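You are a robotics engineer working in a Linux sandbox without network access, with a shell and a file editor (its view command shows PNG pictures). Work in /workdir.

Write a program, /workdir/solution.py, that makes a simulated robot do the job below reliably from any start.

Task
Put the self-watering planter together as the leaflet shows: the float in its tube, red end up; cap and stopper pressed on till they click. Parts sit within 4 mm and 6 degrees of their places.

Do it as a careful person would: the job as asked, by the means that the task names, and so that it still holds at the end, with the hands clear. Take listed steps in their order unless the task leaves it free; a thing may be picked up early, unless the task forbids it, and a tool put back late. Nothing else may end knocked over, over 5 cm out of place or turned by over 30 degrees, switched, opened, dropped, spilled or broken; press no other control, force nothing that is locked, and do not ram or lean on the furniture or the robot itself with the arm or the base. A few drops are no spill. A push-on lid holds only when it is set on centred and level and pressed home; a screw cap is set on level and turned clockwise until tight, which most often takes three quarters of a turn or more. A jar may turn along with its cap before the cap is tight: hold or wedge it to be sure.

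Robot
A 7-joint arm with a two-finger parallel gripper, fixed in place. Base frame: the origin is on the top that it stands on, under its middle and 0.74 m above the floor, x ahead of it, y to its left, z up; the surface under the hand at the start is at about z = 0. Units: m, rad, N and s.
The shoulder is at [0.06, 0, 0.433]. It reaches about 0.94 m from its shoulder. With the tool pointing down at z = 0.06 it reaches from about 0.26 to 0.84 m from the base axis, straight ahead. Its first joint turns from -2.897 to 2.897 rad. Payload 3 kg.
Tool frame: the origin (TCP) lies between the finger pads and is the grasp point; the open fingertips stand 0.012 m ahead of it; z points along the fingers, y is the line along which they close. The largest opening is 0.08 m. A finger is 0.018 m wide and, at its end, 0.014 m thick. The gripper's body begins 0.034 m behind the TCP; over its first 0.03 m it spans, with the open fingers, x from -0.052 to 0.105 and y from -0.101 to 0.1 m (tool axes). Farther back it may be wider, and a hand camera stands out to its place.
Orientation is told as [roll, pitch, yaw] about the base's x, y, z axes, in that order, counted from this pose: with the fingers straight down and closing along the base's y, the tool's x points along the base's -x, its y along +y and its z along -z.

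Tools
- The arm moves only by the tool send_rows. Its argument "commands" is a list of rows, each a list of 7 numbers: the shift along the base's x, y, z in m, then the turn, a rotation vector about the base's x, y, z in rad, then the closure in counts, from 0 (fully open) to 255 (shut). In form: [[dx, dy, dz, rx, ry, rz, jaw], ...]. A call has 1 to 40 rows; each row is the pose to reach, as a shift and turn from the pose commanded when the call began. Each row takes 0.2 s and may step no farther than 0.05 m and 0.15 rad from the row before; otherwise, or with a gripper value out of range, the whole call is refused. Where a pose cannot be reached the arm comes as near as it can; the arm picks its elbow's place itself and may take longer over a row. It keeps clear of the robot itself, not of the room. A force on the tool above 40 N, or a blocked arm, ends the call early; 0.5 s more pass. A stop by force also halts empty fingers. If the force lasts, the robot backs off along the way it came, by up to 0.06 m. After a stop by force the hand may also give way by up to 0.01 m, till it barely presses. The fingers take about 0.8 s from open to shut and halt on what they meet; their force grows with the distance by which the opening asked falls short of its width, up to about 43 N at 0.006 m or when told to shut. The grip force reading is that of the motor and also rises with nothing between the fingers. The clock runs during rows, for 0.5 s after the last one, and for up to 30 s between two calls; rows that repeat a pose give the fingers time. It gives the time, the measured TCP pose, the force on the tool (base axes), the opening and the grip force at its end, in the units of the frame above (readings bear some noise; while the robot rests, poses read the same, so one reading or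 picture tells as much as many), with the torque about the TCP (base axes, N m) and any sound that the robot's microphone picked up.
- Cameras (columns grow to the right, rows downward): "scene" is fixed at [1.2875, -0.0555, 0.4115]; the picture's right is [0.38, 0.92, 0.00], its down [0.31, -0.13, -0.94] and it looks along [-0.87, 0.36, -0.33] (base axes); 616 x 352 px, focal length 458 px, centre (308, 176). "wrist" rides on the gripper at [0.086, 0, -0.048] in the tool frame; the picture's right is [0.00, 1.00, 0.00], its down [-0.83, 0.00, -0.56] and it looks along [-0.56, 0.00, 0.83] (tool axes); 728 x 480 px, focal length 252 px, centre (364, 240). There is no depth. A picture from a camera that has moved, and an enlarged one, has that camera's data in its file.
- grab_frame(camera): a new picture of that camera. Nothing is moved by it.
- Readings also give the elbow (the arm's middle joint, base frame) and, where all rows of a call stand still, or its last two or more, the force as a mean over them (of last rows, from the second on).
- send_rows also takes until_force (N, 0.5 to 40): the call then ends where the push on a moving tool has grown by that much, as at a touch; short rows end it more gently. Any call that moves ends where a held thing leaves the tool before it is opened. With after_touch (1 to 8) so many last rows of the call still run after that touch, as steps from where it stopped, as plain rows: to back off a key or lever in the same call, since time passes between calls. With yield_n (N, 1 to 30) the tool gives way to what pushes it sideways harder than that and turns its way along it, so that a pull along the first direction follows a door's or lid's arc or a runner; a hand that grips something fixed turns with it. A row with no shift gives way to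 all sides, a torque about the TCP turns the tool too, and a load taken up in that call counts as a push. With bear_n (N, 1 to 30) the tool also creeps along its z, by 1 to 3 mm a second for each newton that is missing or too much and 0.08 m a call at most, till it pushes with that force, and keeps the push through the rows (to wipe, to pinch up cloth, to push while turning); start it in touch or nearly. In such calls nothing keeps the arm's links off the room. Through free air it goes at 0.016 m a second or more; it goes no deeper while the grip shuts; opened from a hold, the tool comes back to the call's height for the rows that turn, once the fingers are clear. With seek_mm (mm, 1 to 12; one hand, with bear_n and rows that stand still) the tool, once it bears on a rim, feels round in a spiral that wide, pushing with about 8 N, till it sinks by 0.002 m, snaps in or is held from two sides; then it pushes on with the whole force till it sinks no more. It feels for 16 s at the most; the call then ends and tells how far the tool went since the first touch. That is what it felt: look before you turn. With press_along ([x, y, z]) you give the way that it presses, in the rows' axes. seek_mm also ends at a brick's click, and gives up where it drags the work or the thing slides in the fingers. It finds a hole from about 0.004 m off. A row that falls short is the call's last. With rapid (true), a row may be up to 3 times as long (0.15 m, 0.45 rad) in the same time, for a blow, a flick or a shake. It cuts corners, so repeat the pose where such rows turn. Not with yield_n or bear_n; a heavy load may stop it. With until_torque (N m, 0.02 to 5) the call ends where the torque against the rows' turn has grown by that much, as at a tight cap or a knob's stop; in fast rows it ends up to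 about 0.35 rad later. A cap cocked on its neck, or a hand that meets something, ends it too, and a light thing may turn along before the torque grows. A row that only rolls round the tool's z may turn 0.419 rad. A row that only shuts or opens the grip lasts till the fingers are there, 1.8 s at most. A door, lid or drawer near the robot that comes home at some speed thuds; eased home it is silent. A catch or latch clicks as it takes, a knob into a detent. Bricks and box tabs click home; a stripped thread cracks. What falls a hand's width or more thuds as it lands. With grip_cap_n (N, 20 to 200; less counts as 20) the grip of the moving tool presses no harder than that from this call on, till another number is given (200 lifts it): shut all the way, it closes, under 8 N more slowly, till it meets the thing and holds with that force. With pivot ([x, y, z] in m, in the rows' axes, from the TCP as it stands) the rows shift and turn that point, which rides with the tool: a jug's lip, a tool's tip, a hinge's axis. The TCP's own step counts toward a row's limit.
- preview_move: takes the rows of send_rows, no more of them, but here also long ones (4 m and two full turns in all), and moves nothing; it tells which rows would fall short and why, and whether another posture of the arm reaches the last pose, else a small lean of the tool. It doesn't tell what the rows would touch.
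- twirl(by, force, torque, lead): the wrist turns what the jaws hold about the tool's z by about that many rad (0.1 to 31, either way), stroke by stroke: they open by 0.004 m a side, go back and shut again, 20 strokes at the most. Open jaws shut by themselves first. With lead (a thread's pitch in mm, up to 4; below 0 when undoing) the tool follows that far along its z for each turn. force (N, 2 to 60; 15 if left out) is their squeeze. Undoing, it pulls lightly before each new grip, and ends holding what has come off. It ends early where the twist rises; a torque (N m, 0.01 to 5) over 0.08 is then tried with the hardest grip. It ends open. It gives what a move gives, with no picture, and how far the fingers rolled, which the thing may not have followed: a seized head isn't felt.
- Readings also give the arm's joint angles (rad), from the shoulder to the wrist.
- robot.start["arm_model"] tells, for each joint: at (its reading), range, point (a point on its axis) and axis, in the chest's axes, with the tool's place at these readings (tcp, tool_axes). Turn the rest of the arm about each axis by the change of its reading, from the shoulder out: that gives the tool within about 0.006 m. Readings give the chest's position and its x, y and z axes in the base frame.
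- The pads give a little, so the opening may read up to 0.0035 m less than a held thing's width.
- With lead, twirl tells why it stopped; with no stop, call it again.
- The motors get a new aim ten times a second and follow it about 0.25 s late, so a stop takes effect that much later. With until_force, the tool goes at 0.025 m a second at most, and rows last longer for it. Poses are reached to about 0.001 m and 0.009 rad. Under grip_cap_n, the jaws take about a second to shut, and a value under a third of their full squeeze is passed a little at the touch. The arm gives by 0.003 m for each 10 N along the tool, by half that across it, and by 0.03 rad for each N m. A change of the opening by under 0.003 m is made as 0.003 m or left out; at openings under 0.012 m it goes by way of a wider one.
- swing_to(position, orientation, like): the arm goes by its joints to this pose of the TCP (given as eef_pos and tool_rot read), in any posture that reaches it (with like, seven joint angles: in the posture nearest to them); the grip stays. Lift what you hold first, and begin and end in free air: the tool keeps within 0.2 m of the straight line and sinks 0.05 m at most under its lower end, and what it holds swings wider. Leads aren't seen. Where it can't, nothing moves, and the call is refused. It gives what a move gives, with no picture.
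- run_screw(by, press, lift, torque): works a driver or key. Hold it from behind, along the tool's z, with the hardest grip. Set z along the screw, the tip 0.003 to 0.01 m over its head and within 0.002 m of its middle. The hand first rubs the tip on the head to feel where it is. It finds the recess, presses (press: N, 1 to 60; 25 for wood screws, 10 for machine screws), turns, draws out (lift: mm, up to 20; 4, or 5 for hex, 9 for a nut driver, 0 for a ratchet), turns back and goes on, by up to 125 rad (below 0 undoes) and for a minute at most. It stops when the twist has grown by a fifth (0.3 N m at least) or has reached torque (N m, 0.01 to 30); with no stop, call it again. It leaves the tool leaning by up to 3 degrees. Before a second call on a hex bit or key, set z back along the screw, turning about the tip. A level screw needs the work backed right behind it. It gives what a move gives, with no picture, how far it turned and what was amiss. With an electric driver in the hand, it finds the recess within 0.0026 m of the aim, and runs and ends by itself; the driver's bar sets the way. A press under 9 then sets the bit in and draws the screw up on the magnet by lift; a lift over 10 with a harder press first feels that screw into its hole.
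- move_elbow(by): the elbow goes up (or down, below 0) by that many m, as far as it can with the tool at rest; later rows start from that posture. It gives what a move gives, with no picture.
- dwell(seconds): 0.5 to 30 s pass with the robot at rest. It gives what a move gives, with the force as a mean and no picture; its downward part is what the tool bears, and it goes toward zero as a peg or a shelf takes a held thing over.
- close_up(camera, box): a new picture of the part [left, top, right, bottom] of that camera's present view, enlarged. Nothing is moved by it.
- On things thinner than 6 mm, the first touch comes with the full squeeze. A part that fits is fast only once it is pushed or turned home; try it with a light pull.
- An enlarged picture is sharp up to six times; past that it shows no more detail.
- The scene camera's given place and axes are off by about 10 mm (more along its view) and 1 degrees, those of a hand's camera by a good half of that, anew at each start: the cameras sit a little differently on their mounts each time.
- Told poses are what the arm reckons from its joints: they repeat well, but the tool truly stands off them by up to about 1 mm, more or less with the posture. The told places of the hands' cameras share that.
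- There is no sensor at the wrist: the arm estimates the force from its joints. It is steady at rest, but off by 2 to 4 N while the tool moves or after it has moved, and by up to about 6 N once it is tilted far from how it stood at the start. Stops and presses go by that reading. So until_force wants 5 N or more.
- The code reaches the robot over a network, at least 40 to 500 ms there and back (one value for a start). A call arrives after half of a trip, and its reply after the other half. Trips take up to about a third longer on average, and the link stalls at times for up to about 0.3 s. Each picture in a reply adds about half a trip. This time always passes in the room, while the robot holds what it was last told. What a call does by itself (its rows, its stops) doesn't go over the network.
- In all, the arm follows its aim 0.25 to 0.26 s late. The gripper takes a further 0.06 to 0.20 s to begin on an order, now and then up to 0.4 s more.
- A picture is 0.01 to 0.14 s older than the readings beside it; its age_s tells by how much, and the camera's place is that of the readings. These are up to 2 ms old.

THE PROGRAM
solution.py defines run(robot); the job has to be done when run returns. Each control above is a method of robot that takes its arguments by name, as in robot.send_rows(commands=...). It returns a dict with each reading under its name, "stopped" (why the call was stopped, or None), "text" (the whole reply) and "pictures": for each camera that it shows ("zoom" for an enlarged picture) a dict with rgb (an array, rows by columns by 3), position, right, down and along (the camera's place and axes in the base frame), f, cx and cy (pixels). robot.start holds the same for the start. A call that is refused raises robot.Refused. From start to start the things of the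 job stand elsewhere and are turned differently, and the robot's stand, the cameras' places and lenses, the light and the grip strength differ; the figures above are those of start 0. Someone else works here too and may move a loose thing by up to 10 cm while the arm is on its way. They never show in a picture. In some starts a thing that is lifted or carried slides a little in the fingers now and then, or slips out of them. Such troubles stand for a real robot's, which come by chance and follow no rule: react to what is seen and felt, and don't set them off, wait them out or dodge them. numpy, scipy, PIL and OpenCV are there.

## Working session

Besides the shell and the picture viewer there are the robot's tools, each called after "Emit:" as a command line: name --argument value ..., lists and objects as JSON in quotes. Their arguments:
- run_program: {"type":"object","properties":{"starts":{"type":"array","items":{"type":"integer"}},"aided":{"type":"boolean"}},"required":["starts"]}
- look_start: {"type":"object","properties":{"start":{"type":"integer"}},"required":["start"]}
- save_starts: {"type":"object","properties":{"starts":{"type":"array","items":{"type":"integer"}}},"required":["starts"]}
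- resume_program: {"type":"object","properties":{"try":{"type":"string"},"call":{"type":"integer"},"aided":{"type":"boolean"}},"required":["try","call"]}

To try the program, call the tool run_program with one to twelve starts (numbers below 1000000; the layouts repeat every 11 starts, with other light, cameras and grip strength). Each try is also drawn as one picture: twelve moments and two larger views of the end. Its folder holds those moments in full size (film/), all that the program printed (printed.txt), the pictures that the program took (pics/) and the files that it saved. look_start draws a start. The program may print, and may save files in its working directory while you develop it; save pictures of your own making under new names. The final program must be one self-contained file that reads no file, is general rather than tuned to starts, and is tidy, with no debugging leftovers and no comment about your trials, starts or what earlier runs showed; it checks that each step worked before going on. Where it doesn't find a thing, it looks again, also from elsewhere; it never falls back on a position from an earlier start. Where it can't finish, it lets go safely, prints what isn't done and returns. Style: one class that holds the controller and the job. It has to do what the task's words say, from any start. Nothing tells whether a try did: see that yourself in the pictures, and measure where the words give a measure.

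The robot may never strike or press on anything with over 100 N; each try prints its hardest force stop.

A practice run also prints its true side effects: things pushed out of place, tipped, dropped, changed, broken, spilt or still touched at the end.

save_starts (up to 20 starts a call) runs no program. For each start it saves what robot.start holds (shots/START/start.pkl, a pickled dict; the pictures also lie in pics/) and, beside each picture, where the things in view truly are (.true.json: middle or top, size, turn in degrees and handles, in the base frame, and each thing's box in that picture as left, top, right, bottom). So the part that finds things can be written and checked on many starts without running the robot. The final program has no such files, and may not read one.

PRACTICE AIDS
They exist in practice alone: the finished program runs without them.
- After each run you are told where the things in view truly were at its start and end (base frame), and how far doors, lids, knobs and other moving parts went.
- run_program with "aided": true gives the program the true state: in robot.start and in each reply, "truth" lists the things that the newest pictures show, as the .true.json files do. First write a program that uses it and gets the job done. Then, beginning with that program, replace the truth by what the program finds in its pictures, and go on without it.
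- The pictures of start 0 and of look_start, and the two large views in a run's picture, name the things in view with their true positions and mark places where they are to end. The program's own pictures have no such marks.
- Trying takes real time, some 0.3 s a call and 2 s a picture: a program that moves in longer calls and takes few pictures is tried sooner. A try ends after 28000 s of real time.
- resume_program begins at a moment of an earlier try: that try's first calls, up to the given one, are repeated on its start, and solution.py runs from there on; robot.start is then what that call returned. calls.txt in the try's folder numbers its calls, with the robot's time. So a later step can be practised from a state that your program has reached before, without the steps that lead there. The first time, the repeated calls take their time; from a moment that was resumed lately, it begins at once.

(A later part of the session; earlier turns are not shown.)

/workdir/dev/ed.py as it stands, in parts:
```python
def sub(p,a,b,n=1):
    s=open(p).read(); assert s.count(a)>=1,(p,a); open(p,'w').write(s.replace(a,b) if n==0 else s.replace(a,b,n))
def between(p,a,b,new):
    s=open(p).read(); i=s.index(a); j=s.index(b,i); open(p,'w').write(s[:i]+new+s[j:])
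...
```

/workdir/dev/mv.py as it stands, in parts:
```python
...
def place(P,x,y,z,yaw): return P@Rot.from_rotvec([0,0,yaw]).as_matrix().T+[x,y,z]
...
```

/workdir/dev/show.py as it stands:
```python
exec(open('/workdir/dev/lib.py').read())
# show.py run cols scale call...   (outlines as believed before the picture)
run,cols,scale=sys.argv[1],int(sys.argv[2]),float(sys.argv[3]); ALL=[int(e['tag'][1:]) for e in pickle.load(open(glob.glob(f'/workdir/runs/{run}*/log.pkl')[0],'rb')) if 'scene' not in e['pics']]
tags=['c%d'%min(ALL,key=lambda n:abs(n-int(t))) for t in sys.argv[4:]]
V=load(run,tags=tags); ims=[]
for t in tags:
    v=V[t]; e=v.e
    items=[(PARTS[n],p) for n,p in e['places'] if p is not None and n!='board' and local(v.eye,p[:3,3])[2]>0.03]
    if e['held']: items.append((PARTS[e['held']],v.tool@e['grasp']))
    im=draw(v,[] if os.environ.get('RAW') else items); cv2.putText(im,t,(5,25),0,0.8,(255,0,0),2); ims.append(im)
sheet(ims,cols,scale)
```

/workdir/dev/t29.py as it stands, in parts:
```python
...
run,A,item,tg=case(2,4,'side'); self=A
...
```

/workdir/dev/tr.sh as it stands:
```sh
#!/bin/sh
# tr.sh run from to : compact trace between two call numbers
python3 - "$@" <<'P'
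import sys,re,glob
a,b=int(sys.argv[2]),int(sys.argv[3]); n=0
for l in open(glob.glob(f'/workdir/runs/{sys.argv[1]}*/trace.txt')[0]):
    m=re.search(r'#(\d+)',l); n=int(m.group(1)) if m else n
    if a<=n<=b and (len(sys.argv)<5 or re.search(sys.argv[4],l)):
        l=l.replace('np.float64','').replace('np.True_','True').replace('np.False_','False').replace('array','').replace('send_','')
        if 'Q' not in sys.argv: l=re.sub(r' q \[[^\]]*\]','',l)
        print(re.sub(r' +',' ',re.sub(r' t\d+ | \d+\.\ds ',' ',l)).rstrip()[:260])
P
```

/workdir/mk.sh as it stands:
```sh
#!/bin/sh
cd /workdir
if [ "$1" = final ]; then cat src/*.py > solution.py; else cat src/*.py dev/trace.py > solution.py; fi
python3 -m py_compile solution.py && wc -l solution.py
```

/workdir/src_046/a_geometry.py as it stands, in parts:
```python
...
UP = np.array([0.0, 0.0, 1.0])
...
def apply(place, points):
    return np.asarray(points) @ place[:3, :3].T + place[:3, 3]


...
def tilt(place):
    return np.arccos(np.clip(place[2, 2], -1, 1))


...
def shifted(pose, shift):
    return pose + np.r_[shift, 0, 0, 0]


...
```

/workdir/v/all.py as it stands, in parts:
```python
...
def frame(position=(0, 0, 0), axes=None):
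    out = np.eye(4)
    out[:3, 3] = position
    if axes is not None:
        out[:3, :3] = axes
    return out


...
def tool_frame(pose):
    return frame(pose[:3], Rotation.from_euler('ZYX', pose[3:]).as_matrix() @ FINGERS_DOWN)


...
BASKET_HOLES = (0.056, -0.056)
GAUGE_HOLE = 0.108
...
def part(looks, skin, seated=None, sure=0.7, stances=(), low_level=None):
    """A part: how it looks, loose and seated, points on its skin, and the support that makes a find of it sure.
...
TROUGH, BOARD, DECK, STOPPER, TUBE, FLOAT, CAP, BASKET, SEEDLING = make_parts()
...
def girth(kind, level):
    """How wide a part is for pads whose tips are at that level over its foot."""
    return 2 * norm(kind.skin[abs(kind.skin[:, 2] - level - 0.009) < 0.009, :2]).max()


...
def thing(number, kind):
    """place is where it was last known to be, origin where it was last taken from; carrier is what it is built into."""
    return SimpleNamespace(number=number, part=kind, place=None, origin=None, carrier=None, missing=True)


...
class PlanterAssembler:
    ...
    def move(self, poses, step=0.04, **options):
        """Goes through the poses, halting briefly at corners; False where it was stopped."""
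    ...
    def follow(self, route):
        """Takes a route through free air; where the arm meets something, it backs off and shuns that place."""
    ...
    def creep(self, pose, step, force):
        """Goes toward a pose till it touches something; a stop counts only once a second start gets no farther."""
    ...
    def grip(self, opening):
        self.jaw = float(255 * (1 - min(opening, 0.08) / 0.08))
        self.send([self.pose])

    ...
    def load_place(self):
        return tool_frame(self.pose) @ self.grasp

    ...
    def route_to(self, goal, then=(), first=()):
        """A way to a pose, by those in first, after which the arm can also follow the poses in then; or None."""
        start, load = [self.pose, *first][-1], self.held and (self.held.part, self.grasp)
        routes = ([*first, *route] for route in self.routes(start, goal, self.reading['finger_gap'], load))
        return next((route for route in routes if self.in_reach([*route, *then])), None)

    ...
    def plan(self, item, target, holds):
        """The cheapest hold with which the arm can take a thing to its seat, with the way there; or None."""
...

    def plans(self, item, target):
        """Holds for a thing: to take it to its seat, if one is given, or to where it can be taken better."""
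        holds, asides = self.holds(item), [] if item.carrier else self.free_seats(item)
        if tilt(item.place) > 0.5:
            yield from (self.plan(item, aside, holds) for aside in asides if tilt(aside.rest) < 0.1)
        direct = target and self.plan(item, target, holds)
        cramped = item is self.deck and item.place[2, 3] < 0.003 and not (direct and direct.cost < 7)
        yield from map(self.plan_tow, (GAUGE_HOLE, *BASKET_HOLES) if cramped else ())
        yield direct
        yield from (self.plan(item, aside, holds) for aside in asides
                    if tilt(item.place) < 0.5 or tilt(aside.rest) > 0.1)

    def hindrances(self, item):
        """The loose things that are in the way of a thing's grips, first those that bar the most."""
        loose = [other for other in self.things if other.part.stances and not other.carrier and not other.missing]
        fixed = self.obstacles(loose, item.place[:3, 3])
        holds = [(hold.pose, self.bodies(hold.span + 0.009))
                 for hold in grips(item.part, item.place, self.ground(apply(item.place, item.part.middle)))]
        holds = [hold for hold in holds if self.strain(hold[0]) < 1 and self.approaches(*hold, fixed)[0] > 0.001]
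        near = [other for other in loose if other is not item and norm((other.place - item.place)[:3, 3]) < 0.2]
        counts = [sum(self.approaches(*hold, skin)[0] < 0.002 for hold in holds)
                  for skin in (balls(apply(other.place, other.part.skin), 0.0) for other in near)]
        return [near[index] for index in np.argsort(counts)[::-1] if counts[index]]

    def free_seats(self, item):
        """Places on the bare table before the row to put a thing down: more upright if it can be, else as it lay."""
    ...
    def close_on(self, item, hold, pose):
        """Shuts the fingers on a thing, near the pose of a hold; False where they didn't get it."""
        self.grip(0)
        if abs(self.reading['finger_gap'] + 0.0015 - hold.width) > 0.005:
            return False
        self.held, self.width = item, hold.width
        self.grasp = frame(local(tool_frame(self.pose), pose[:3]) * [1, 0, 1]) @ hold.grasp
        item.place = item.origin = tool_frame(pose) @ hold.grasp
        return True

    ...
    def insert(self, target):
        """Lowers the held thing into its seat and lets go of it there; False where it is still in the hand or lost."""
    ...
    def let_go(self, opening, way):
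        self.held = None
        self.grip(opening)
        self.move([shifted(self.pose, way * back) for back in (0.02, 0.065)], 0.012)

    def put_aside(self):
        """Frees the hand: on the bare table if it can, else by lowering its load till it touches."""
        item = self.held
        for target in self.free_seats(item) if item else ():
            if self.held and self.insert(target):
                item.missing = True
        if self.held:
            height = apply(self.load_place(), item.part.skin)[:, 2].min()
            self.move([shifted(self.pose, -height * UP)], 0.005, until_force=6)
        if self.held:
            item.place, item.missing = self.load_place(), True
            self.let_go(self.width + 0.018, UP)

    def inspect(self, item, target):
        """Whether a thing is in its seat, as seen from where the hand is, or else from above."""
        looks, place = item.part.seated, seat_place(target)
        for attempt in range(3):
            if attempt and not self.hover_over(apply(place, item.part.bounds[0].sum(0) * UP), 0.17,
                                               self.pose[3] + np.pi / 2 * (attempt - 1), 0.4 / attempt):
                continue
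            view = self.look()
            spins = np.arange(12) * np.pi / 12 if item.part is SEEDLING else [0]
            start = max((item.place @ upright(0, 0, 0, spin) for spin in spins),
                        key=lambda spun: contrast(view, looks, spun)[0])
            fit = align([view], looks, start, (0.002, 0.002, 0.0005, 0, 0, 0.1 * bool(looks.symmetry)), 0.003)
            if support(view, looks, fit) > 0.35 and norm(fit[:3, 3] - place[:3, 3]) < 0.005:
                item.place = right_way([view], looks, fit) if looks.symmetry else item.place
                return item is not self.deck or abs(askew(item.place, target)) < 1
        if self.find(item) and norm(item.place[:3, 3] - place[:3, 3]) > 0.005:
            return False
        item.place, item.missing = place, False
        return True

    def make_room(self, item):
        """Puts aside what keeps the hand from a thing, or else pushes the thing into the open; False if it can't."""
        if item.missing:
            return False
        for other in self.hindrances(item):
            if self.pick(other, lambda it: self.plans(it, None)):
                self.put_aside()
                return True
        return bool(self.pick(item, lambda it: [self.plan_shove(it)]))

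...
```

View /workdir/v/a.png

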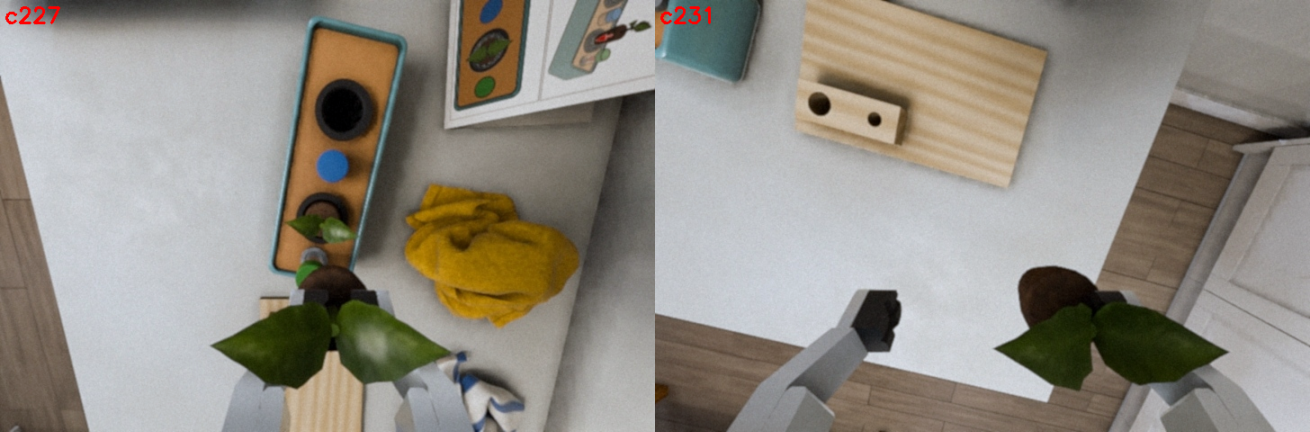

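```bash
cd /workdir; dev/tr.sh 047_start229 60 460 "^(STEP|plan |lower|find |pick|inspect|sight_load|insert)|left the" | cut -c1-170 | head -120
```

```text
lower #67 (False, 'deck', ([ 0.8, -1.4, 12.3]), 0, ([1.33, 0.68, 0. ]))
sight_load #71 ('deck@[0.41 0.263 0.107] err[ 0.9 -0.9 0.2] dyaw-0.5 tilt0.8/0', (0.99))
lower #73 (True, 'deck', ([ 0.6, -0.9, 0. ]), 0, ([1.39, 0.69, 0. ]))
insert #75 (True, 'deck')
inspect #76 (True, 'deck@[0.41 0.262 0.07 ] err[ 1. -1.2 0.2] dyaw0.0 tilt0.0/0', ([ 0.7, -0.4, 0.2]))
STEP #76 stopper
plan #77 ('stopper', (([ 0.836, 0.235, 0.034, 1.178, -0.42 , 0. ]), (0.049), ([0., 0., 1.]), (6.13)))
pick #85 (True, 'stopper', '')
 #87 [0.605 0.149 0.074] [ 1.11 -0.42 0. ] gap 0.0 F [-0.8, -0.9, -0.7] row 18: the held thing left the tool
insert #87 (False, 'stopper')
find #100 (True, 'stopper@[0.687 0.121 0.012] err[ 0.6 -0.6 0. ] tilt180.0/180')
plan #100 ('stopper', None)
plan #100 ('stopper', None)
plan #100 ('stopper', None)
plan #100 ('stopper', None)
plan #100 ('stopper', None)
plan #101 ('stopper', (([ 0.687, 0.121, 0.017, -1.143, 0.842, 0. ]), (0.049), ([0., 0., 1.]), (6.45)))
pick #109 (True, 'stopper', 'aside')
sight_load #112 ('stopper@[0.507 0.093 0.053] err[ 0.3 0. -0.9] tilt108.5/109', (0.93))
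lower #114 (True, 'stopper', ([-0.5, 0.4, -1.1]), 0, ([-0.92, -0.39, 0. ]))
insert #116 (True, 'stopper')
find #126 (True, 'stopper@[0.506 0.096 0.015] err[ 0.9 -0.7 0.3] tilt89.4/94')
plan #127 ('stopper', (([ 0.513, 0.087, 0.017, 2.211, -0.46 , 0. ]), (0.049), ([0., 0., 1.]), (6.98)))
pick #135 (True, 'stopper', 'aside')
sight_load #139 ('stopper@[0.509 0.09 0.046] err[-0.5 -0.6 0.3] tilt0.3/5', (1.0))
lower #141 (True, 'stopper', ([ 0.2, -0. , 8.7]), 9, ([ 0.26, 1.1 , -0. ]))
insert #143 (True, 'stopper')
find #153 (True, 'stopper@[0.535 0.104 0.015] err[ 1.6 -0.8 0.3] tilt89.4/94')
plan #154 ('stopper', (([ 0.545, 0.11 , 0.017, 3.645, -0.46 , 0. ]), (0.049), ([0., 0., 1.]), (8.01)))
pick #162 (True, 'stopper', 'aside')
sight_load #166 ('stopper@[0.508 0.09 0.046] err[-0.8 -0.6 -0.4] tilt0.1/5', (1.0))
lower #168 (True, 'stopper', ([ 1.7, 1.7, 11. ]), 9, ([ 0.26, 1.1 , -0. ]))
insert #170 (True, 'stopper')
find #180 (True, 'stopper@[0.54 0.103 0.015] err[ 0.8 -0.6 0.3] tilt89.4/94')
plan #181 ('stopper', (([ 0.551, 0.108, 0.017, 3.514, -0.46 , 0. ]), (0.049), ([0., 0., 1.]), (7.59)))
pick #189 (True, 'stopper', 'aside')
sight_load #193 ('stopper@[0.508 0.09 0.046] err[-0.5 -1.1 -0.3] tilt0.4/5', (1.0))
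lower #195 (True, 'stopper', ([ 1.6, -0.1, 10.9]), 9, ([ 0.26, 1.1 , -0. ]))
insert #197 (True, 'stopper')
find #207 (True, 'stopper@[0.538 0.1 0.015] err[1.1 0.2 0.3] tilt89.4/94')
plan #208 ('stopper', (([ 0.55 , 0.104, 0.017, 3.429, -0.46 , 0. ]), (0.049), ([0., 0., 1.]), (7.44)))
pick #216 (True, 'stopper', 'aside')
sight_load #220 ('stopper@[0.507 0.09 0.045] err[-1.1 -1.2 -0.6] tilt0.1/4', (1.0))
lower #222 (True, 'stopper', ([ 2.7, 1.5, 12. ]), 9, ([ 0.26, 1.1 , -0. ]))
insert #224 (True, 'stopper')
find #234 (True, 'stopper@[0.539 0.101 0.015] err[ 0.6 -0.7 0.3] tilt89.4/94')
plan #235 ('stopper', (([ 0.55 , 0.105, 0.017, 3.433, -0.46 , 0. ]), (0.049), ([0., 0., 1.]), (7.44)))
pick #243 (True, 'stopper', 'aside')
sight_load #247 ('stopper@[0.509 0.09 0.042] err[-1.4 -1. -1. ] tilt1.1/7', (1.0))
lower #249 (True, 'stopper', ([ 3.1, 1.5, 11.8]), 9, ([ 0.26, 1.12, -0. ]))
insert #251 (True, 'stopper')
find #261 (True, 'stopper@[0.555 0.113 0.012] err[ 1.5 -0.3 0. ] tilt180.0/180')
plan #261 ('stopper', None)
plan #261 ('stopper', None)
plan #261 ('stopper', None)
plan #261 ('stopper', None)
plan #261 ('stopper', None)
plan #262 ('stopper', (([ 0.555, 0.113, 0.017, 0.232, 0.842, -0. ]), (0.049), ([0., 0., 1.]), (6.47)))
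pick #270 (True, 'stopper', 'aside')
sight_load #273 ('stopper@[0.506 0.09 0.053] err[-0. -0.1 -0.8] tilt108.5/109', (0.94))
lower #275 (True, 'stopper', ([ 0.2, 0. , -1.1]), 0, ([ 0.26, -0.39, -0. ]))
insert #277 (True, 'stopper')
find #290 (True, 'stopper@[0.504 0.089 0.015] err[ 1.5 -0.3 0.3] tilt89.4/93')
plan #291 ('stopper', (([ 0.516, 0.092, 0.017, 3.447, -0.46 , 0. ]), (0.049), ([0., 0., 1.]), (7.48)))
pick #299 (True, 'stopper', 'aside')
sight_load #303 ('stopper@[0.509 0.09 0.045] err[-0.4 -0.6 -0.3] tilt0.2/5', (0.98))
lower #305 (True, 'stopper', ([-0. , 0.2, 9. ]), 9, ([0.26, 1.1 , 0. ]))
insert #307 (True, 'stopper')
find #317 (True, 'stopper@[0.536 0.09 0.015] err[ 1.3 -0.3 0.3] tilt89.4/94')
plan #318 ('stopper', (([ 0.548, 0.089, 0.017, 3.098, -0.46 , 0. ]), (0.049), ([0., 0., 1.]), (7.29)))
pick #326 (True, 'stopper', 'aside')
sight_load #330 ('stopper@[0.509 0.09 0.046] err[-1. -1.3 -0.3] tilt0.2/4', (1.0))
lower #332 (True, 'stopper', ([0.2, 0.4, 9.2]), 9, ([0.26, 1.1 , 0. ]))
insert #334 (True, 'stopper')
find #344 (True, 'stopper@[0.537 0.095 0.015] err[ 0.7 -0.1 0.3] tilt89.4/94')
plan #345 ('stopper', (([ 0.549, 0.096, 0.017, 3.259, -0.46 , 0. ]), (0.049), ([0., 0., 1.]), (7.35)))
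pick #353 (True, 'stopper', 'aside')
sight_load #357 ('stopper@[0.509 0.09 0.045] err[-0.4 -1.1 -0.6] tilt0.3/5', (1.0))
lower #359 (True, 'stopper', ([ 2.5, 2.6, 11.2]), 9, ([0.26, 1.1 , 0. ]))
insert #361 (True, 'stopper')
find #371 (True, 'stopper@[0.541 0.095 0.015] err[ 0.7 -0.3 0.3] tilt89.4/94')
plan #372 ('stopper', (([ 0.553, 0.095, 0.017, 3.181, -0.46 , 0. ]), (0.049), ([0., 0., 1.]), (7.32)))
pick #380 (True, 'stopper', 'aside')
sight_load #384 ('stopper@[0.509 0.09 0.045] err[-0.5 -1.2 -0. ] tilt0.4/5', (0.99))
lower #386 (True, 'stopper', ([ 1.7, 1.8, 11.5]), 9, ([ 0.26, 1.1 , -0. ]))
insert #388 (True, 'stopper')
find #398 (True, 'stopper@[0.538 0.094 0.015] err[ 0.7 -0.5 0.3] tilt89.4/94')
plan #399 ('stopper', (([ 0.55 , 0.094, 0.017, 3.143, -0.46 , 0. ]), (0.049), ([0., 0., 1.]), (7.31)))
pick #407 (True, 'stopper', 'aside')
sight_load #411 ('stopper@[0.51 0.09 0.045] err[-0.4 -0.7 -1.1] tilt0.9/6', (1.0))
lower #413 (True, 'stopper', ([ 2.9, 1.8, 12.6]), 9, ([0.26, 1.12, 0. ]))
insert #415 (True, 'stopper')
find #425 (True, 'stopper@[0.539 0.098 0.015] err[1.3 0.1 0.1] tilt93.9/94')
plan #425 ('stopper', None)
plan #425 ('stopper', None)
plan #426 ('stopper', (([ 0.552, 0.1 , 0.017, 0.166, 0.84 , -0. ]), (0.049), ([0., 0., 1.]), (6.04)))
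pick #434 (True, 'stopper', '')
sight_load #437 ('stopper@[0.41 0.263 0.119] err[ 1.4 0.7 -0.4] tilt1.5/1', (0.8))
sight_load #443 ('stopper@[0.409 0.262 0.119] err[ 0.5 1.3 -0.7] tilt0.1/2', (0.8))
lower #447 (True, 'stopper', ([ 0.1, 0.1, -1.4]), 0, ([ 1.32, -0.77, 0. ]))
insert #449 (True, 'stopper')
inspect #450 (True, 'stopper@[0.41 0.263 0.085] err[0.8 0.6 1.2] tilt0.0/0', ([0.2, 0.1, 0. ]))
STEP #450 tube
plan #454 ('tube', (([ 0.646, 0.235, 0.1 , -0.005, 0. , 0. ]), (0.04), ([0., 0., 1.]), (0.85)))
```

```bash
cd /workdir; cat > /tmp/e.py <<'E'
exec(open('dev/ed.py').read())
sub(D,'''    """place is where it was last known to be, origin where it was last taken from; carrier is what it is built into."""
    return SimpleNamespace(number=number, part=kind, place=None, origin=None, carrier=None, missing=True)''',
'''    """place is where it was last known to be, origin where it was last taken from; carrier is what it is built into."""
    return SimpleNamespace(number=number, part=kind, place=None, origin=None, carrier=None, missing=True, takes=0)''')
between(D,'''    def plans(self, item, target):''','''    def hindrances(''','''    def plans(self, item, target):
        """Holds for a thing: to take it to its seat, if one is given, or to where it can be taken better.

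        A fallen thing is first stood up on the table, unless it topples there.
        """
        holds, asides = self.holds(item), [] if item.carrier else self.free_seats(item)
        stand_up = tilt(item.place) > 0.5 and item.part is not STOPPER and item.takes < 4
        early = sum(stand_up and tilt(aside.rest) < 0.1 for aside in asides)
        yield from (self.plan(item, aside, holds) for aside in asides[:early])
        direct = target and self.plan(item, target, holds)
        cramped = item is self.deck and item.place[2, 3] < 0.003 and not (direct and direct.cost < 7)
        yield from map(self.plan_tow, (GAUGE_HOLE, *BASKET_HOLES) if cramped else ())
        yield direct
        yield from (self.plan(item, aside, holds) for aside in asides[early:])

''')
sub(D,'''        self.held, self.width = item, hold.width
''','''        self.held, self.width, item.takes = item, hold.width, item.takes + 1
''')
between(D,'''    def put_aside(self):''','''    def inspect(''','''    def put_aside(self, item):
        """Frees the hand of a thing: on the bare table if it can, else by lowering it till it touches."""
        for target in self.free_seats(item) if self.held else ():
            if self.held and self.insert(target):
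                item.missing = True
        if not self.held and self.jaw == 255:
            self.grip(0)
            if self.reading['finger_gap'] > 0.002:
                self.carry_off_caught(item)
        if self.held:
            height = apply(self.load_place(), item.part.skin)[:, 2].min()
            self.move([shifted(self.pose, -height * UP)], 0.005, until_force=6)
        if self.held:
            item.place, item.missing = self.load_place(), True
            self.let_go(min(girth(item.part, None) + 0.018, 0.08), UP)

''')
E
cat dev/ed.py; sed -n 1,302p src/a_geometry.py
```

```text
def sub(p,a,b,n=1):
    s=open(p).read(); assert s.count(a)>=1,(p,a); open(p,'w').write(s.replace(a,b) if n==0 else s.replace(a,b,n))
def between(p,a,b,new):
    s=open(p).read(); i=s.index(a); j=s.index(b,i); open(p,'w').write(s[:i]+new+s[j:])
A,B,C,D=('/workdir/src/a_geometry.py','/workdir/src/b_parts.py','/workdir/src/c_vision.py','/workdir/src/d_job.py'); T='/workdir/dev/trace.py'
"""Assembles the self-watering planter in the order of its leaflet.

The wrist camera finds every part by fitting its outline; grasps and paths are
chosen against a model of the hand and of what stands around. Every step is
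checked, and repeated from a new look where it did not work.
"""
import copy
import heapq
import itertools
from types import SimpleNamespace

import cv2
import numpy as np
from scipy.spatial import cKDTree
from scipy.spatial.transform import Rotation

UP = np.array([0.0, 0.0, 1.0])
CUBE = np.array(list(itertools.product((-1, 1), repeat=3)))


# ---------------------------------------------------------------- geometry

def turn(rotvec):
    return Rotation.from_rotvec(rotvec).as_matrix()


def frame(position=(0, 0, 0), axes=None):
    out = np.eye(4)
    out[:3, 3] = position
    if axes is not None:
        out[:3, :3] = axes
    return out


def upright(x, y, z, yaw=0.0):
    return frame((x, y, z), turn(yaw * UP))


def apply(place, points):
    return np.asarray(points) @ place[:3, :3].T + place[:3, 3]


def local(place, points):
    return (np.asarray(points) - place[:3, 3]) @ place[:3, :3]


def heading(place):
    return np.arctan2(place[1, 0], place[0, 0])


def tilt(place):
    return np.arccos(np.clip(place[2, 2], -1, 1))


def wrap(angle, period=2 * np.pi):
    return (angle + period / 2) % period - period / 2


def norm(vectors):
    return np.linalg.norm(vectors, axis=-1)


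def unit(vectors):
    return vectors / (norm(vectors)[..., None] + 1e-12)


def ramp(value, start, end):
    return np.clip((value - start) / (end - start), 0, 1)


def ring(radius, z, x=0.0, count=36):
    angle = np.arange(count) * 2 * np.pi / count
    return np.stack([x + radius * np.cos(angle), radius * np.sin(angle), np.full(count, z)], 1)


def lathe(*profile):
    return np.vstack([ring(radius, z) for radius, z in profile])


def rounded_rectangle(length, width, radius, z):
    points = ring(radius, z, count=24) @ turn(UP * np.pi / 24).T
    points[:, :2] += np.sign(points[:, :2]) * [length / 2 - radius, width / 2 - radius]
    return points


def box(x, y, z):
    """A box from its three ranges, as [middle, half size]."""
    ranges = np.array([x, y, z], float)
    return np.stack([ranges.mean(1), np.ptp(ranges, axis=1) / 2])


def corners(boxes):
    return (boxes[:, None, 0] + CUBE * boxes[:, None, 1]).reshape(-1, 3)


def box_skin(block, step=0.005):
    """Points on the faces of a box."""
    lines = [np.linspace(-half, half, int(2 * half / step) + 2) for half in block[1]]
    points = np.stack(np.meshgrid(*lines), -1).reshape(-1, 3)
    return block[0] + points[(abs(points) > block[1] - 1e-9).any(1)]


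def balls(points, radius):
    return np.c_[points, np.full(len(points), radius)]


def round_skin(*profile, step=0.005):
    """Points on the surface that a profile of (radius, z) sweeps."""
    rings = []
    for a, b in itertools.pairwise(np.array(profile, float)):
        for radius, z in np.linspace(a, b, int(norm(b - a) / step) + 2):
            rings.append(ring(radius, z, count=int(2 * np.pi * radius / step) + 1))
    return np.vstack(rings)


def best_first(starts, judge, budget):
    """Paths over a lattice, each as the states of its cells, in the order of the rank of their ends.

    judge(cell, path so far) gives (rank, state), or None where the cell is barred.
    """
    queue, seen, cells, path = [], set(), starts, []
    while len(seen) < budget:
        for cell in set(cells) - seen:
            seen.add(cell)
            verdict = judge(np.array(cell), path)
            if verdict:
                heapq.heappush(queue, (verdict[0] + 0.002 * len(path), cell, [*path, verdict[1]]))
        if not queue:
            return
        _, cell, path = heapq.heappop(queue)
        yield path
        cells = [tuple(cell + side * step) for side in (-1, 1) for step in np.eye(len(cell), dtype=int)]


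# ---------------------------------------------------------------- the robot
# A pose of the hand is (x, y, z, yaw, lean, roll). Its yaw is not wrapped, so it also tells how far the wrist is wound.
# A lean above 0 raises the camera's side of the hand.

SHOULDER = np.array([0.06, 0.0, 0.433])
UPPER_ARM, FOREARM, FOREARM_CRANK, LINK_RADIUS, WRIST_RADIUS = 0.327, 0.393, 0.21, 0.07, 0.09
WRIST_WIND = (-2.077, 3.648)
EASY_POSTURE = (-0.2, 0.0, 2.6, 0.0, 0.77, 0.0)  # joints 2 to 7
SHELF_FRONT, SHELF_LEVEL, WALL = 0.1, 0.58, 0.36
FINGERS_DOWN = np.diag([-1.0, 1.0, -1.0])
MOUNTING_PLATE = box((-0.2, 0.148), (-0.135, 0.2145), (0.066, 0.1))
POLE = box((-0.19, -0.14), (0.147, 0.197), (0.1, 0.7))
ROBOT_SKIN = np.vstack([
    box_skin(MOUNTING_PLATE, 0.008),
    round_skin((0.045, 0.1), (0.045, 0.112), (0.025, 0.112), (0.025, 0.7), step=0.012) + POLE[0] * [1, 1, 0],
    round_skin((0.13, 0), (0.13, 0.066), step=0.01),
    round_skin((0.1, 0.1), (0.1, 0.35), (0.13, 0.38), (0.13, 0.55), step=0.02) + SHOULDER * [1, 1, 0]])


def tool_frame(pose):
    return frame(pose[:3], Rotation.from_euler('ZYX', pose[3:]).as_matrix() @ FINGERS_DOWN)


def azimuth(point):
    return np.arctan2(point[1] - SHOULDER[1], point[0] - SHOULDER[0])


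def pose_of(tool, yaw=None):
    """The pose of a tool frame, with the yaw nearest to the given one, or else to the middle of the wrist's range."""
    pose = np.r_[tool[:3, 3], Rotation.from_matrix(tool[:3, :3] @ FINGERS_DOWN).as_euler('ZYX')]
    yaw = azimuth(apply(tool, -0.207 * UP)) + np.mean(WRIST_WIND) if yaw is None else yaw
    pose[3] = yaw + wrap(pose[3] - yaw)
    return pose


def shifted(pose, shift):
    return pose + np.r_[shift, 0, 0, 0]


def arm_joints(pose):
    """Where the flange, the wrist and the elbow stand for a pose, with the elbow up."""
    tool = tool_frame(pose)
    flange = apply(tool, -0.207 * UP)
    outward = (flange - SHOULDER) * [1, 1, 0]
    across = outward - (outward @ tool[:3, 2]) * tool[:3, 2]
    wrist = flange - 0.088 * across / norm(across)
    span = norm(wrist - SHOULDER)
    bend = np.arccos(np.clip((span ** 2 + UPPER_ARM ** 2 - FOREARM ** 2) / (2 * span * UPPER_ARM), -1, 1))
    rise = np.arcsin((wrist - SHOULDER)[2] / span) + bend
    return flange, wrist, SHOULDER + UPPER_ARM * (np.cos(rise) * outward / norm(outward) + np.sin(rise) * UP)


def wrist_balls(pose):
    """The wrist, and the housing of its joint that stands out to one side."""
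    flange, wrist, _ = arm_joints(pose)
    side = np.cross(unit(flange - wrist), tool_frame(pose)[:3, 2])
    return np.array([[*wrist, WRIST_RADIUS], [*(wrist + 0.085 * side), LINK_RADIUS]])


def wrist_bend(pose):
    """The sine of the angle by which the hand is bent inward from the forearm; near 0 the wrist rolls over."""
    _, wrist, elbow = arm_joints(pose)
    side = np.cross(UP, unit((wrist - SHOULDER) * [1, 1, 0]))
    return tool_frame(pose)[:3, 2] @ np.cross(side, turn(FOREARM_CRANK * side) @ unit(wrist - elbow))


def behind_pole(elbow, hand):
    """Whether the arm passes the pole on its far side."""
    x, y, _ = (np.array([SHOULDER, elbow, hand]) - POLE[0]).T
    return wrap(np.diff(np.arctan2(y, x))).sum() < -2


def round_back(pose):
    """Poses that lead from beside the pole round the robot's back."""
    raised = np.r_[pose[:2], max(pose[2], 0.295), pose[3:]]
    inner = np.r_[SHOULDER[:2] + 0.42 * unit(pose[:2] - SHOULDER[:2]), raised[2:]]
    return [raised, *(swung(inner, bearing) for bearing in np.linspace(2.5, 3.9, 5))]


def strain(pose, row):
    """A rough measure of how awkward a pose is for the arm: 0 at ease, above 1 out of bounds.

    row is the frame of the line of work, with y away from the robot: the wall behind it may carry shelves.
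    """
    flange, wrist, elbow = arm_joints(pose)
    stretch, wind = norm(wrist - SHOULDER), pose[3] - azimuth(flange)
    past_pole = abs(azimuth(wrist) - 0.1 * np.sign(azimuth(wrist)))
    links = local(row, np.vstack([flange, np.linspace(wrist, elbow, 5)])) + LINK_RADIUS
    shelved = np.maximum(np.minimum(links[:, 1] - SHELF_FRONT, links[:, 2] - SHELF_LEVEL), links[:, 1] - WALL).max()
    return max(0, (stretch - 0.66) / 0.054, (0.27 - stretch) / 0.06, (past_pole - 1.75) / 0.35, 1 + shelved / 0.02,
               (WRIST_WIND[0] + 0.5 - wind) / 0.55, (wind - WRIST_WIND[1] + 0.5) / 0.55)


def finger_boxes(gap):
    """Both fingers, from the tips back, and last the palm."""
    half = gap / 2
    sections = [(0.009, 0.0, 0.015, -0.0095, 0.012), (0.0105, 0.002, 0.020, -0.021, -0.0095),
                (0.0105, 0.005, 0.026, -0.034, -0.021)]
    fingers = [box((-x, x), sorted((side * (half + inner), side * (half + outer))), (back, front))
               for x, inner, outer, back, front in sections for side in (-1, 1)]
    return np.array([*fingers, box((-0.021, 0.021), (-0.102, 0.102), (-0.05, -0.034))])


def hand_bodies(gap, camera):
    """The hand as (frame, boxes) in the tool's frame."""
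    housing = [box((-0.026, 0.026), (-0.102, 0.102), (-0.07, -0.05)),
               box((-0.032, 0.032), (-0.102, 0.102), (-0.105, -0.07)),
               box((-0.053, -0.02), (-0.017, 0.017), (-0.085, -0.043)),
               box((-0.045, 0.045), (-0.088, 0.045), (-0.15, -0.105)),
               box((-0.06, 0.06), (-0.06, 0.06), (-0.27, -0.15))]
    lens = box((-0.017, 0.017), (-0.017, 0.017), (-0.03, 0.002))
    bracket = box((-0.04, 0.04), (-0.012, 0.012), (-0.01, 0.01))
    return [(np.eye(4), np.vstack([finger_boxes(gap), housing])), (camera, lens[None]),
            (frame((0.06, 0, -0.08), turn([0, -0.58, 0])), bracket[None])]


def distance(place, boxes, obstacles, enough=0.02):
    """The least distance of boxes at a place from obstacles (x, y, z, radius); below 0 where they overlap."""
    points, ends = local(place, obstacles[:, :3]), corners(boxes)
    near = ((points > ends.min(0) - 2 * enough) & (points < ends.max(0) + 2 * enough)).all(1)
    beyond = abs(points[near, None] - boxes[:, 0]) - boxes[:, 1]
    apart = norm(np.maximum(beyond, 0)) + np.minimum(beyond.max(-1), 0)
    return (apart - obstacles[near, 3:]).min(initial=enough)


def clearance(pose, bodies, obstacles, enough=0.02, floor=True):
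    """The least distance of bodies that ride on the tool from obstacles and from the table."""
    tool = tool_frame(pose)
    return min(min(distance(tool @ place, boxes, obstacles, enough),
                   apply(tool @ place, corners(boxes))[:, 2].min() if floor else enough) for place, boxes in bodies)


def spread(poses, step, angle):
    """The poses along straight legs through the given ones, the first left out."""
    out = []
    for a, b in itertools.pairwise(poses):
        count = np.ceil(max(norm(b[:3] - a[:3]) / step, abs(b[3:] - a[3:]).sum() / angle, 1))
        out.extend(np.linspace(a, b, int(count) + 1)[1:])
    return out


def sweep(start, goal):
    """Poses that lead from one pose to another round the robot's column."""
    ends = np.array([[azimuth(pose), norm((pose - np.r_[SHOULDER, 0, 0, 0])[:2]), *pose[2:]] for pose in (start, goal)])
    count = int(max(abs(ends[1] - ends[0]) / [0.3, 9, 9, 0.9, 9, 9])) + 2
    return [np.r_[SHOULDER[:2] + radius * np.array([np.cos(angle), np.sin(angle)]), rest]
            for angle, radius, *rest in np.linspace(*ends, count)]


def swung(pose, bearing):
    """The pose, carried round the robot's column to that azimuth."""
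    angle = bearing - azimuth(pose)
    return np.r_[SHOULDER + turn(angle * UP) @ (pose[:3] - SHOULDER), pose[3] + angle, pose[4:]]


def eased(pose, straighten):
    """A pose like this one at an easy distance and bearing from the robot, where the hand can turn freely."""
    pose = swung(pose, np.clip(azimuth(pose), -1.6, 1.6))
    outward = pose[:2] - SHOULDER[:2]
    radius = np.clip(norm(outward), 0.36, 0.6)
    return np.r_[SHOULDER[:2] + outward * radius / norm(outward), pose[2:4], pose[4:] * (not straighten)]


# Each gives the poses between the two ends of a way.
DETOURS = (lambda start, goal: sweep(start, goal)[1:-1],
           lambda start, goal: [],
           lambda start, goal: sweep(eased(start, False), eased(goal, False)),
           lambda start, goal: sweep(eased(start, True), eased(goal, True)))
```

```bash
cd /workdir; cat > /tmp/e.py <<'E'
exec(open('dev/ed.py').read())
sub(D,'''carrier=None, missing=True)''','''carrier=None, missing=True, takes=0)''')
between(D,'''    def plans(self, item, target):''','''    def hindrances(''','''    def plans(self, item, target):
        """Holds for a thing: to take it to its seat, if one is given, or to where it can be taken better.

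        A fallen thing is first stood up on the table, unless it is one that topples there.
        """
        holds, asides = self.holds(item), [] if item.carrier else self.free_seats(item)
        stand_up = tilt(item.place) > 0.5 and item.part is not STOPPER and item.takes < 4
        early = sum(stand_up and tilt(aside.rest) < 0.1 for aside in asides)
        yield from (self.plan(item, aside, holds) for aside in asides[:early])
        direct = target and self.plan(item, target, holds)
        cramped = item is self.deck and item.place[2, 3] < 0.003 and not (direct and direct.cost < 7)
        yield from map(self.plan_tow, (GAUGE_HOLE, *BASKET_HOLES) if cramped else ())
        yield direct
        yield from (self.plan(item, aside, holds) for aside in asides[early:])

''')
sub(D,'''        self.held, self.width = item, hold.width
''','''        self.held, self.width, item.takes = item, hold.width, item.takes + 1
''')
between(D,'''    def put_aside(self):''','''    def inspect(''','''    def put_aside(self, item):
        """Frees the hand of a thing: on the bare table if it can, else by lowering it till it touches."""
        for target in self.free_seats(item) if self.held else ():
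            if self.held and self.insert(target):
                item.missing = True
        if not self.held and self.jaw == 255:
            self.carry_off_caught(item)
        if self.held:
            height = apply(self.load_place(), item.part.skin)[:, 2].min()
            self.creep(shifted(self.pose, -(height + 0.015) * UP), 0.005, 6)
        if self.held:
            item.place, item.missing = self.load_place(), True
            self.let_go(2 * item.part.bounds[0, 1, :2].max() + 0.012, UP)

    def carry_off_caught(self, item):
        """A thing that slipped may hang on in the fingers by a thinner part: it is then brought over the bare table."""
        self.grip(0)
        if self.reading['finger_gap'] > 0.002:
            releases = [release for target in self.free_seats(item)
                        for release in self.releases(item, self.grasp, self.width, target, self.pose[3])[:4]]
            self.held, self.width = item, self.reading['finger_gap']
            self.grasp = np.linalg.inv(tool_frame(self.pose)) @ frame(-0.03 * UP) @ self.load_place()
            routes = (self.route_to(shifted(release.hover, 0.015 * UP), [release.pose]) for release in releases)
            self.follow(next(filter(None, routes), [self.pose]))

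''')
sub(D,'''                self.put_aside()
                return True''','''                self.put_aside(other)
                return True''')
sub(D,'''            self.put_aside()
''','''            self.put_aside(item)
''')
E
python3 /tmp/e.py; ./mk.sh; echo /workdir/runs/047_start226/state_209.pkl > dev/resume.txt; awk 'length>120' src/*.py
```

```text
2210 solution.py
```

Emit:
resume_program --try "047_start226" --call 209 --aided true

```text
start 226: the program ran to its end; ended at 798 s after 109 calls; force stops 0; side effects: none; picture: runs/048_start226/film.png
truly, at the start (base frame, m): planter trough middle [0.305, 0.3, 0.035], turned -11.0 degrees; planter deck middle [0.012, 0.276, 0.012], turned 16.0 degrees; gauge tube middle [0.544, 0.229, 0.061], turned 0.0 degrees; gauge float middle [0.604, 0.229, 0.053], turned 0.0 degrees; net basket middle [0.534, 0.309, 0.032], turned 0.0 degrees; seedling plug middle [0.674, 0.31, 0.056], turned 0.0 degrees; net basket middle [0.606, 0.309, 0.032], turned 0.0 degrees; seedling plug middle [0.737, 0.31, 0.056], turned 0.0 degrees; filler stopper middle [0.734, 0.23, 0.021], turned 0.0 degrees; gauge cap middle [0.669, 0.23, 0.016], turned 0.0 degrees; seedling board middle [0.634, 0.274, 0.018], turned 0.0 degrees
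truly, at the end (base frame, m): planter trough middle [0.305, 0.3, 0.035], turned -11.0 degrees; planter deck middle [0.306, 0.3, 0.07], turned -11.0 degrees; gauge tube middle [0.412, 0.28, 0.062], turned -5.0 degrees; gauge float middle [0.411, 0.281, 0.058], turned 5.0 degrees; net basket middle [0.362, 0.29, 0.051], turned 72.0 degrees; seedling plug middle [0.361, 0.29, 0.079], turned -10.0 degrees; net basket middle [0.25, 0.311, 0.051], turned 4.0 degrees; seedling plug middle [0.251, 0.311, 0.079], turned -11.0 degrees; filler stopper middle [0.306, 0.3, 0.084], turned -4.0 degrees; gauge cap middle [0.412, 0.28, 0.111], turned 4.0 degrees; planter leaflet middle [0.041, 0.533, 0.133], turned 3.0 degrees; yellow t-shirt middle [0.426, 0.508, 0.032], its own corners (two of the hem, then the upper outer ends) [[0.431, 0.429, 0.001], [0.422, 0.501, 0.001], [0.524, 0.557, 0.001], [0.349, 0.453, 0.001]], the middle of its top edge [0.448, 0.592, 0.005], 20% lying open
```

```bash
cd /workdir; dev/tr.sh 048_start226 219 330 | grep -v "off \[" | cut -c1-150 | head -70
```

```text
 #219 [0.735 0.312 0.107] [-3.14 0.66 -0. ] gap 0.0343 F [0.6, -0.4, -0.3]
pick #219 (True, 'seedling', '')
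low_way #219 [[0.74, 0.21, 0.11, 3.15], [0.48, 0.21, 0.11, 3.04]]
 #221 [0.735 0.215 0.108] [-3.14 0.66 -0. ] gap 0.0105 F [0.7, 0.3, -0.8] row 5: the held thing left the tool
insert #221 (False, 'seedling')
 #222 [0.735 0.215 0.108] [-3.14 0.66 -0. ] gap 0.0101 F [0.6, -0.2, -0.8]
 #224 [0.528 0.087 0.108] [-3.14 0.66 0. ] gap 0.0101 F [0.7, -1.3, -1.8]
 #225 [0.528 0.087 0.073] [-3.14 0.66 -0. ] gap 0.0097 F [1.5, -0.5, 0.2] 6
 #226 [0.528 0.087 0.073] [-3.14 0.66 -0. ] gap 0.08 F [1.3, -0.4, 0.2]
 #227 [0.528 0.087 0.138] [-3.14 0.66 0. ] gap 0.08 F [0.0, -0.6, -1.2]
 #229 [0.536 0. 0.26 ] [ 2.96 0.66 -0. ] gap 0.08 F [0.3, -0.3, -0.4]
 #230 swing [0.48 0. 0.333] [ 0. 0. -0.] gap 0.08 F [2.7, -0.5, 0.9]
 #232 [0.368 0.3 0.242] [-0. 0.39 -0. ] gap 0.08 F [1.0, -0.5, -0.8]
find_planter #233 (True, 'trough@[0.304 0.299 0.035] err[-0.9 -0.8 0. ] dyaw-0.5 tilt0.0/0')
 #234 [0.368 0.3 0.242] [-0. 0.39 -0. ] gap 0.08 F [0.8, -0.5, -0.8]
 #236 [0.592 0.086 0.223] [0. 0.4 0. ] gap 0.08 F [0.4, 0.3, 0.8]
 #239 [0.531 0.086 0.187] [0. 0. 0.] gap 0.08 F [1.8, -0.7, -0.2] thud
 #242 [0.531 0.089 0.188] [2.09 0. 0. ] gap 0.08 F [0.8, -0.2, 0.8]
locate 3 1 0.46 [0.556 0.149 0.022] 82
 #245 [ 0.5 -0.018 0.223] [ 2.1 0.4 -0. ] gap 0.08 F [0.4, -0.2, 0.9]
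 #248 [0.66 0.141 0.223] [2.09 0.4 0. ] gap 0.08 F [1.2, 0.0, 1.7]
 #251 [0.561 0.149 0.173] [ 2.1 0. -0. ] gap 0.08 F [1.7, -1.8, 0.8]
 #254 [0.562 0.146 0.173] [-0. 0. 0.] gap 0.08 F [2.1, -0.3, 0.4]
locate 3 2 0.57 [0.556 0.15 0.017] 88
find #255 (True, 'seedling@[0.556 0.15 0.017] err[ 1.3 1.5 -2.8] dyaw6.3 tilt88.3/84')
plan #256 ('seedling', (([ 0.561, 0.144, 0.027, 2.815, -0.419, -0.329]), (0.046), ([0., 0., 1.]), (7.05)))
 #257 [0.562 0.146 0.173] [-0. 0. 0.] gap 0.046 F [2.1, -0.2, 0.3]
 #258 [0.561 0.144 0.174] [ 2.2 -0.33 -0.26] gap 0.046 F [1.1, 2.0, -1.2]
 #259 [0.562 0.144 0.082] [ 2.81 -0.42 -0.33] gap 0.046 F [2.1, 1.1, -0.8]
refresh #260 (True, 'seedling@[0.548 0.153 0.017] err[-6.8 5. -2.8] dyaw1.0 tilt88.3/84')
plan #261 ('seedling', (([ 0.553, 0.147, 0.027, 2.723, -0.419, -0.329]), (0.046), ([0., 0., 1.]), (6.76)))
 #262 [0.562 0.144 0.082] [ 2.81 -0.42 -0.33] gap 0.046 F [2.1, 0.9, -0.7]
 #263 [0.552 0.147 0.083] [ 2.73 -0.42 -0.34] gap 0.046 F [0.9, -0.2, -0.5]
refresh #264 (True, 'seedling@[0.549 0.152 0.017] err[-5.7 4.4 -2.8] dyaw2.4 tilt88.3/84')
 #265 [0.554 0.146 0.082] [ 2.74 -0.42 -0.33] gap 0.046 F [1.1, 0.3, -0.9]
 #266 [0.554 0.146 0.028] [ 2.75 -0.42 -0.33] gap 0.046 F [1.7, 0.2, -0.1] 7
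between_fingers #267 (True, 'seedling@[0.549 0.152 0.017] err[-5.7 4.4 -2.8] dyaw2.4 tilt88.3/84')
 #268 [0.554 0.146 0.028] [ 2.75 -0.42 -0.33] gap 0.0355 F [1.1, 0.3, 2.7]
 #269 [0.553 0.146 0.067] [ 2.75 -0.42 -0.34] gap 0.0355 F [0.7, 1.0, -1.2]
pick #269 (True, 'seedling', 'aside')
low_way #269 [[0.55, 0.15, 0.07, 2.75], [0.53, 0.1, 0.07, 2.75]]
 #271 [0.533 0.097 0.09 ] [ 1.47 0.8 -0.06] gap 0.0355 F [-0.4, -2.4, 0.0]
 #272 [0.533 0.096 0.09 ] [ 1.14 1.1 -0. ] gap 0.0355 F [-0.3, -1.3, -0.8]
sight_load #273 ('seedling@[0.532 0.088 0.088] err[ 1.7 0.3 -0.9] dyaw0.7 tilt1.5/6', (0.79))
low_way #273 [[0.53, 0.1, 0.09, 1.14], [0.53, 0.09, 0.09, 1.03]]
 #275 [0.532 0.096 0.085] [ 1.03 1.08 -0.02] gap 0.0355 F [0.9, -1.2, -0.4]
sight_load #276 ('seedling@[0.529 0.087 0.083] err[ 1.4 0.3 -1.2] dyaw0.8 tilt0.5/4', (0.76))
 #277 [0.531 0.095 0.063] [ 1.03 1.07 -0.02] gap 0.0355 F [-0.3, -1.2, 1.0] 15
 #278 [0.531 0.095 0.049] [ 1.03 1.07 -0.02] gap 0.0355 F [-0.6, -2.0, 2.7] 6 row 9: touch
lower #278 (True, 'seedling', ([-0. , 0.1, 0.2]), 0, ([ 1.03, 1.07, -0.02]))
 #279 [0.531 0.095 0.049] [ 1.03 1.07 -0.02] gap 0.0554 F [-0.5, -2.0, 1.6]
 #280 [0.559 0.145 0.08 ] [ 1.03 1.07 -0.02] gap 0.0554 F [0.6, -1.2, 0.6]
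insert #280 (True, 'seedling')
 #281 [0.559 0.145 0.08 ] [ 1.03 1.07 -0.02] gap 0.08 F [0.6, -1.3, 0.5]
 #283 [0.562 0.14 0.222] [ 1.05 0.4 -0. ] gap 0.08 F [1.2, -0.4, 1.1]
 #286 [0.525 0.09 0.202] [ 2.1 -0. 0. ] gap 0.08 F [1.9, -0.6, -0.3]
 #289 [0.527 0.087 0.203] [-0. 0. 0.] gap 0.08 F [0.3, -0.2, 0.3]
locate 3 1 0.72 [0.525 0.088 0.047] 0
find #290 (True, 'seedling@[0.525 0.088 0.047] err[1. 1.3 0.3] dyaw-0.5 tilt0.0/0')
plan #291 ('seedling', (([ 0.525, 0.086, 0.056, -1.579, 0.8 , -0. ]), (0.055), ([-0.006, -0.717, 0.697]), (4.24)))
 #292 [0.527 0.087 0.202] [-0. 0. 0.] gap 0.055 F [0.2, -0.3, 0.3]
 #293 [0.524 0.047 0.094] [-1.58 0.8 -0. ] gap 0.055 F [-0.4, 0.7, -1.9]
refresh #294 (True, 'seedling@[0.523 0.088 0.047] err[-0.9 1.1 0.3] dyaw-0.4 tilt0.0/0')
 #295 [0.523 0.047 0.094] [-1.57 0.8 0. ] gap 0.055 F [0.0, 1.0, -2.1]
 #296 [0.522 0.085 0.056] [-1.57 0.8 0. ] gap 0.055 F [0.6, 0.8, -0.9] 7
between_fingers #297 (True, 'seedling@[0.523 0.088 0.047] err[-0.9 1.1 0.3] dyaw-0.4 tilt0.0/0')
 #298 [0.522 0.086 0.056] [-1.58 0.79 -0. ] gap 0.0347 F [1.5, 0.5, -1.2]
 #299 [0.523 0.086 0.095] [-1.58 0.8 -0. ] gap 0.0347 F [0.4, 0.5, -2.0]
pick #299 (True, 'seedling', '')
low_way #299 [[0.52, -0.06, 0.1, -1.58], [0.25, 0.16, 0.1, 2.95]]
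```

```bash
cd /workdir; RAW=1 python3 dev/show.py 048_start226 2 0.8 233 237 240 243; ls runs/048_start226/film; grep -n "" runs/048_start226/calls.txt | sed -n 215,232p | cut -c1-150
```

```text
00_0s.png
01_30s.png
02_61s.png
03_93s.png
04_126s.png
05_169s.png
06_220s.png
07_287s.png
08_373s.png
09_521s.png
10_650s.png
11_798s.png
215:215 575.5 s send_rows
216:216 579.4 s send_rows
217:217 579.6 s grab_frame
218:218 581.1 s send_rows
219:219 582.9 s send_rows
220:220 585.8 s preview_move
221:221 588.4 s send_rows
222:222 589.4 s send_rows
223:223 591.4 s preview_move
224:224 595.8 s send_rows
225:225 598.5 s send_rows
226:226 600.2 s send_rows
227:227 602.4 s send_rows
228:228 602.6 s preview_move
229:229 604.8 s send_rows
230:230 609.0 s swing_to
231:231 609.7 s preview_move
232:232 613.4 s send_rows
```

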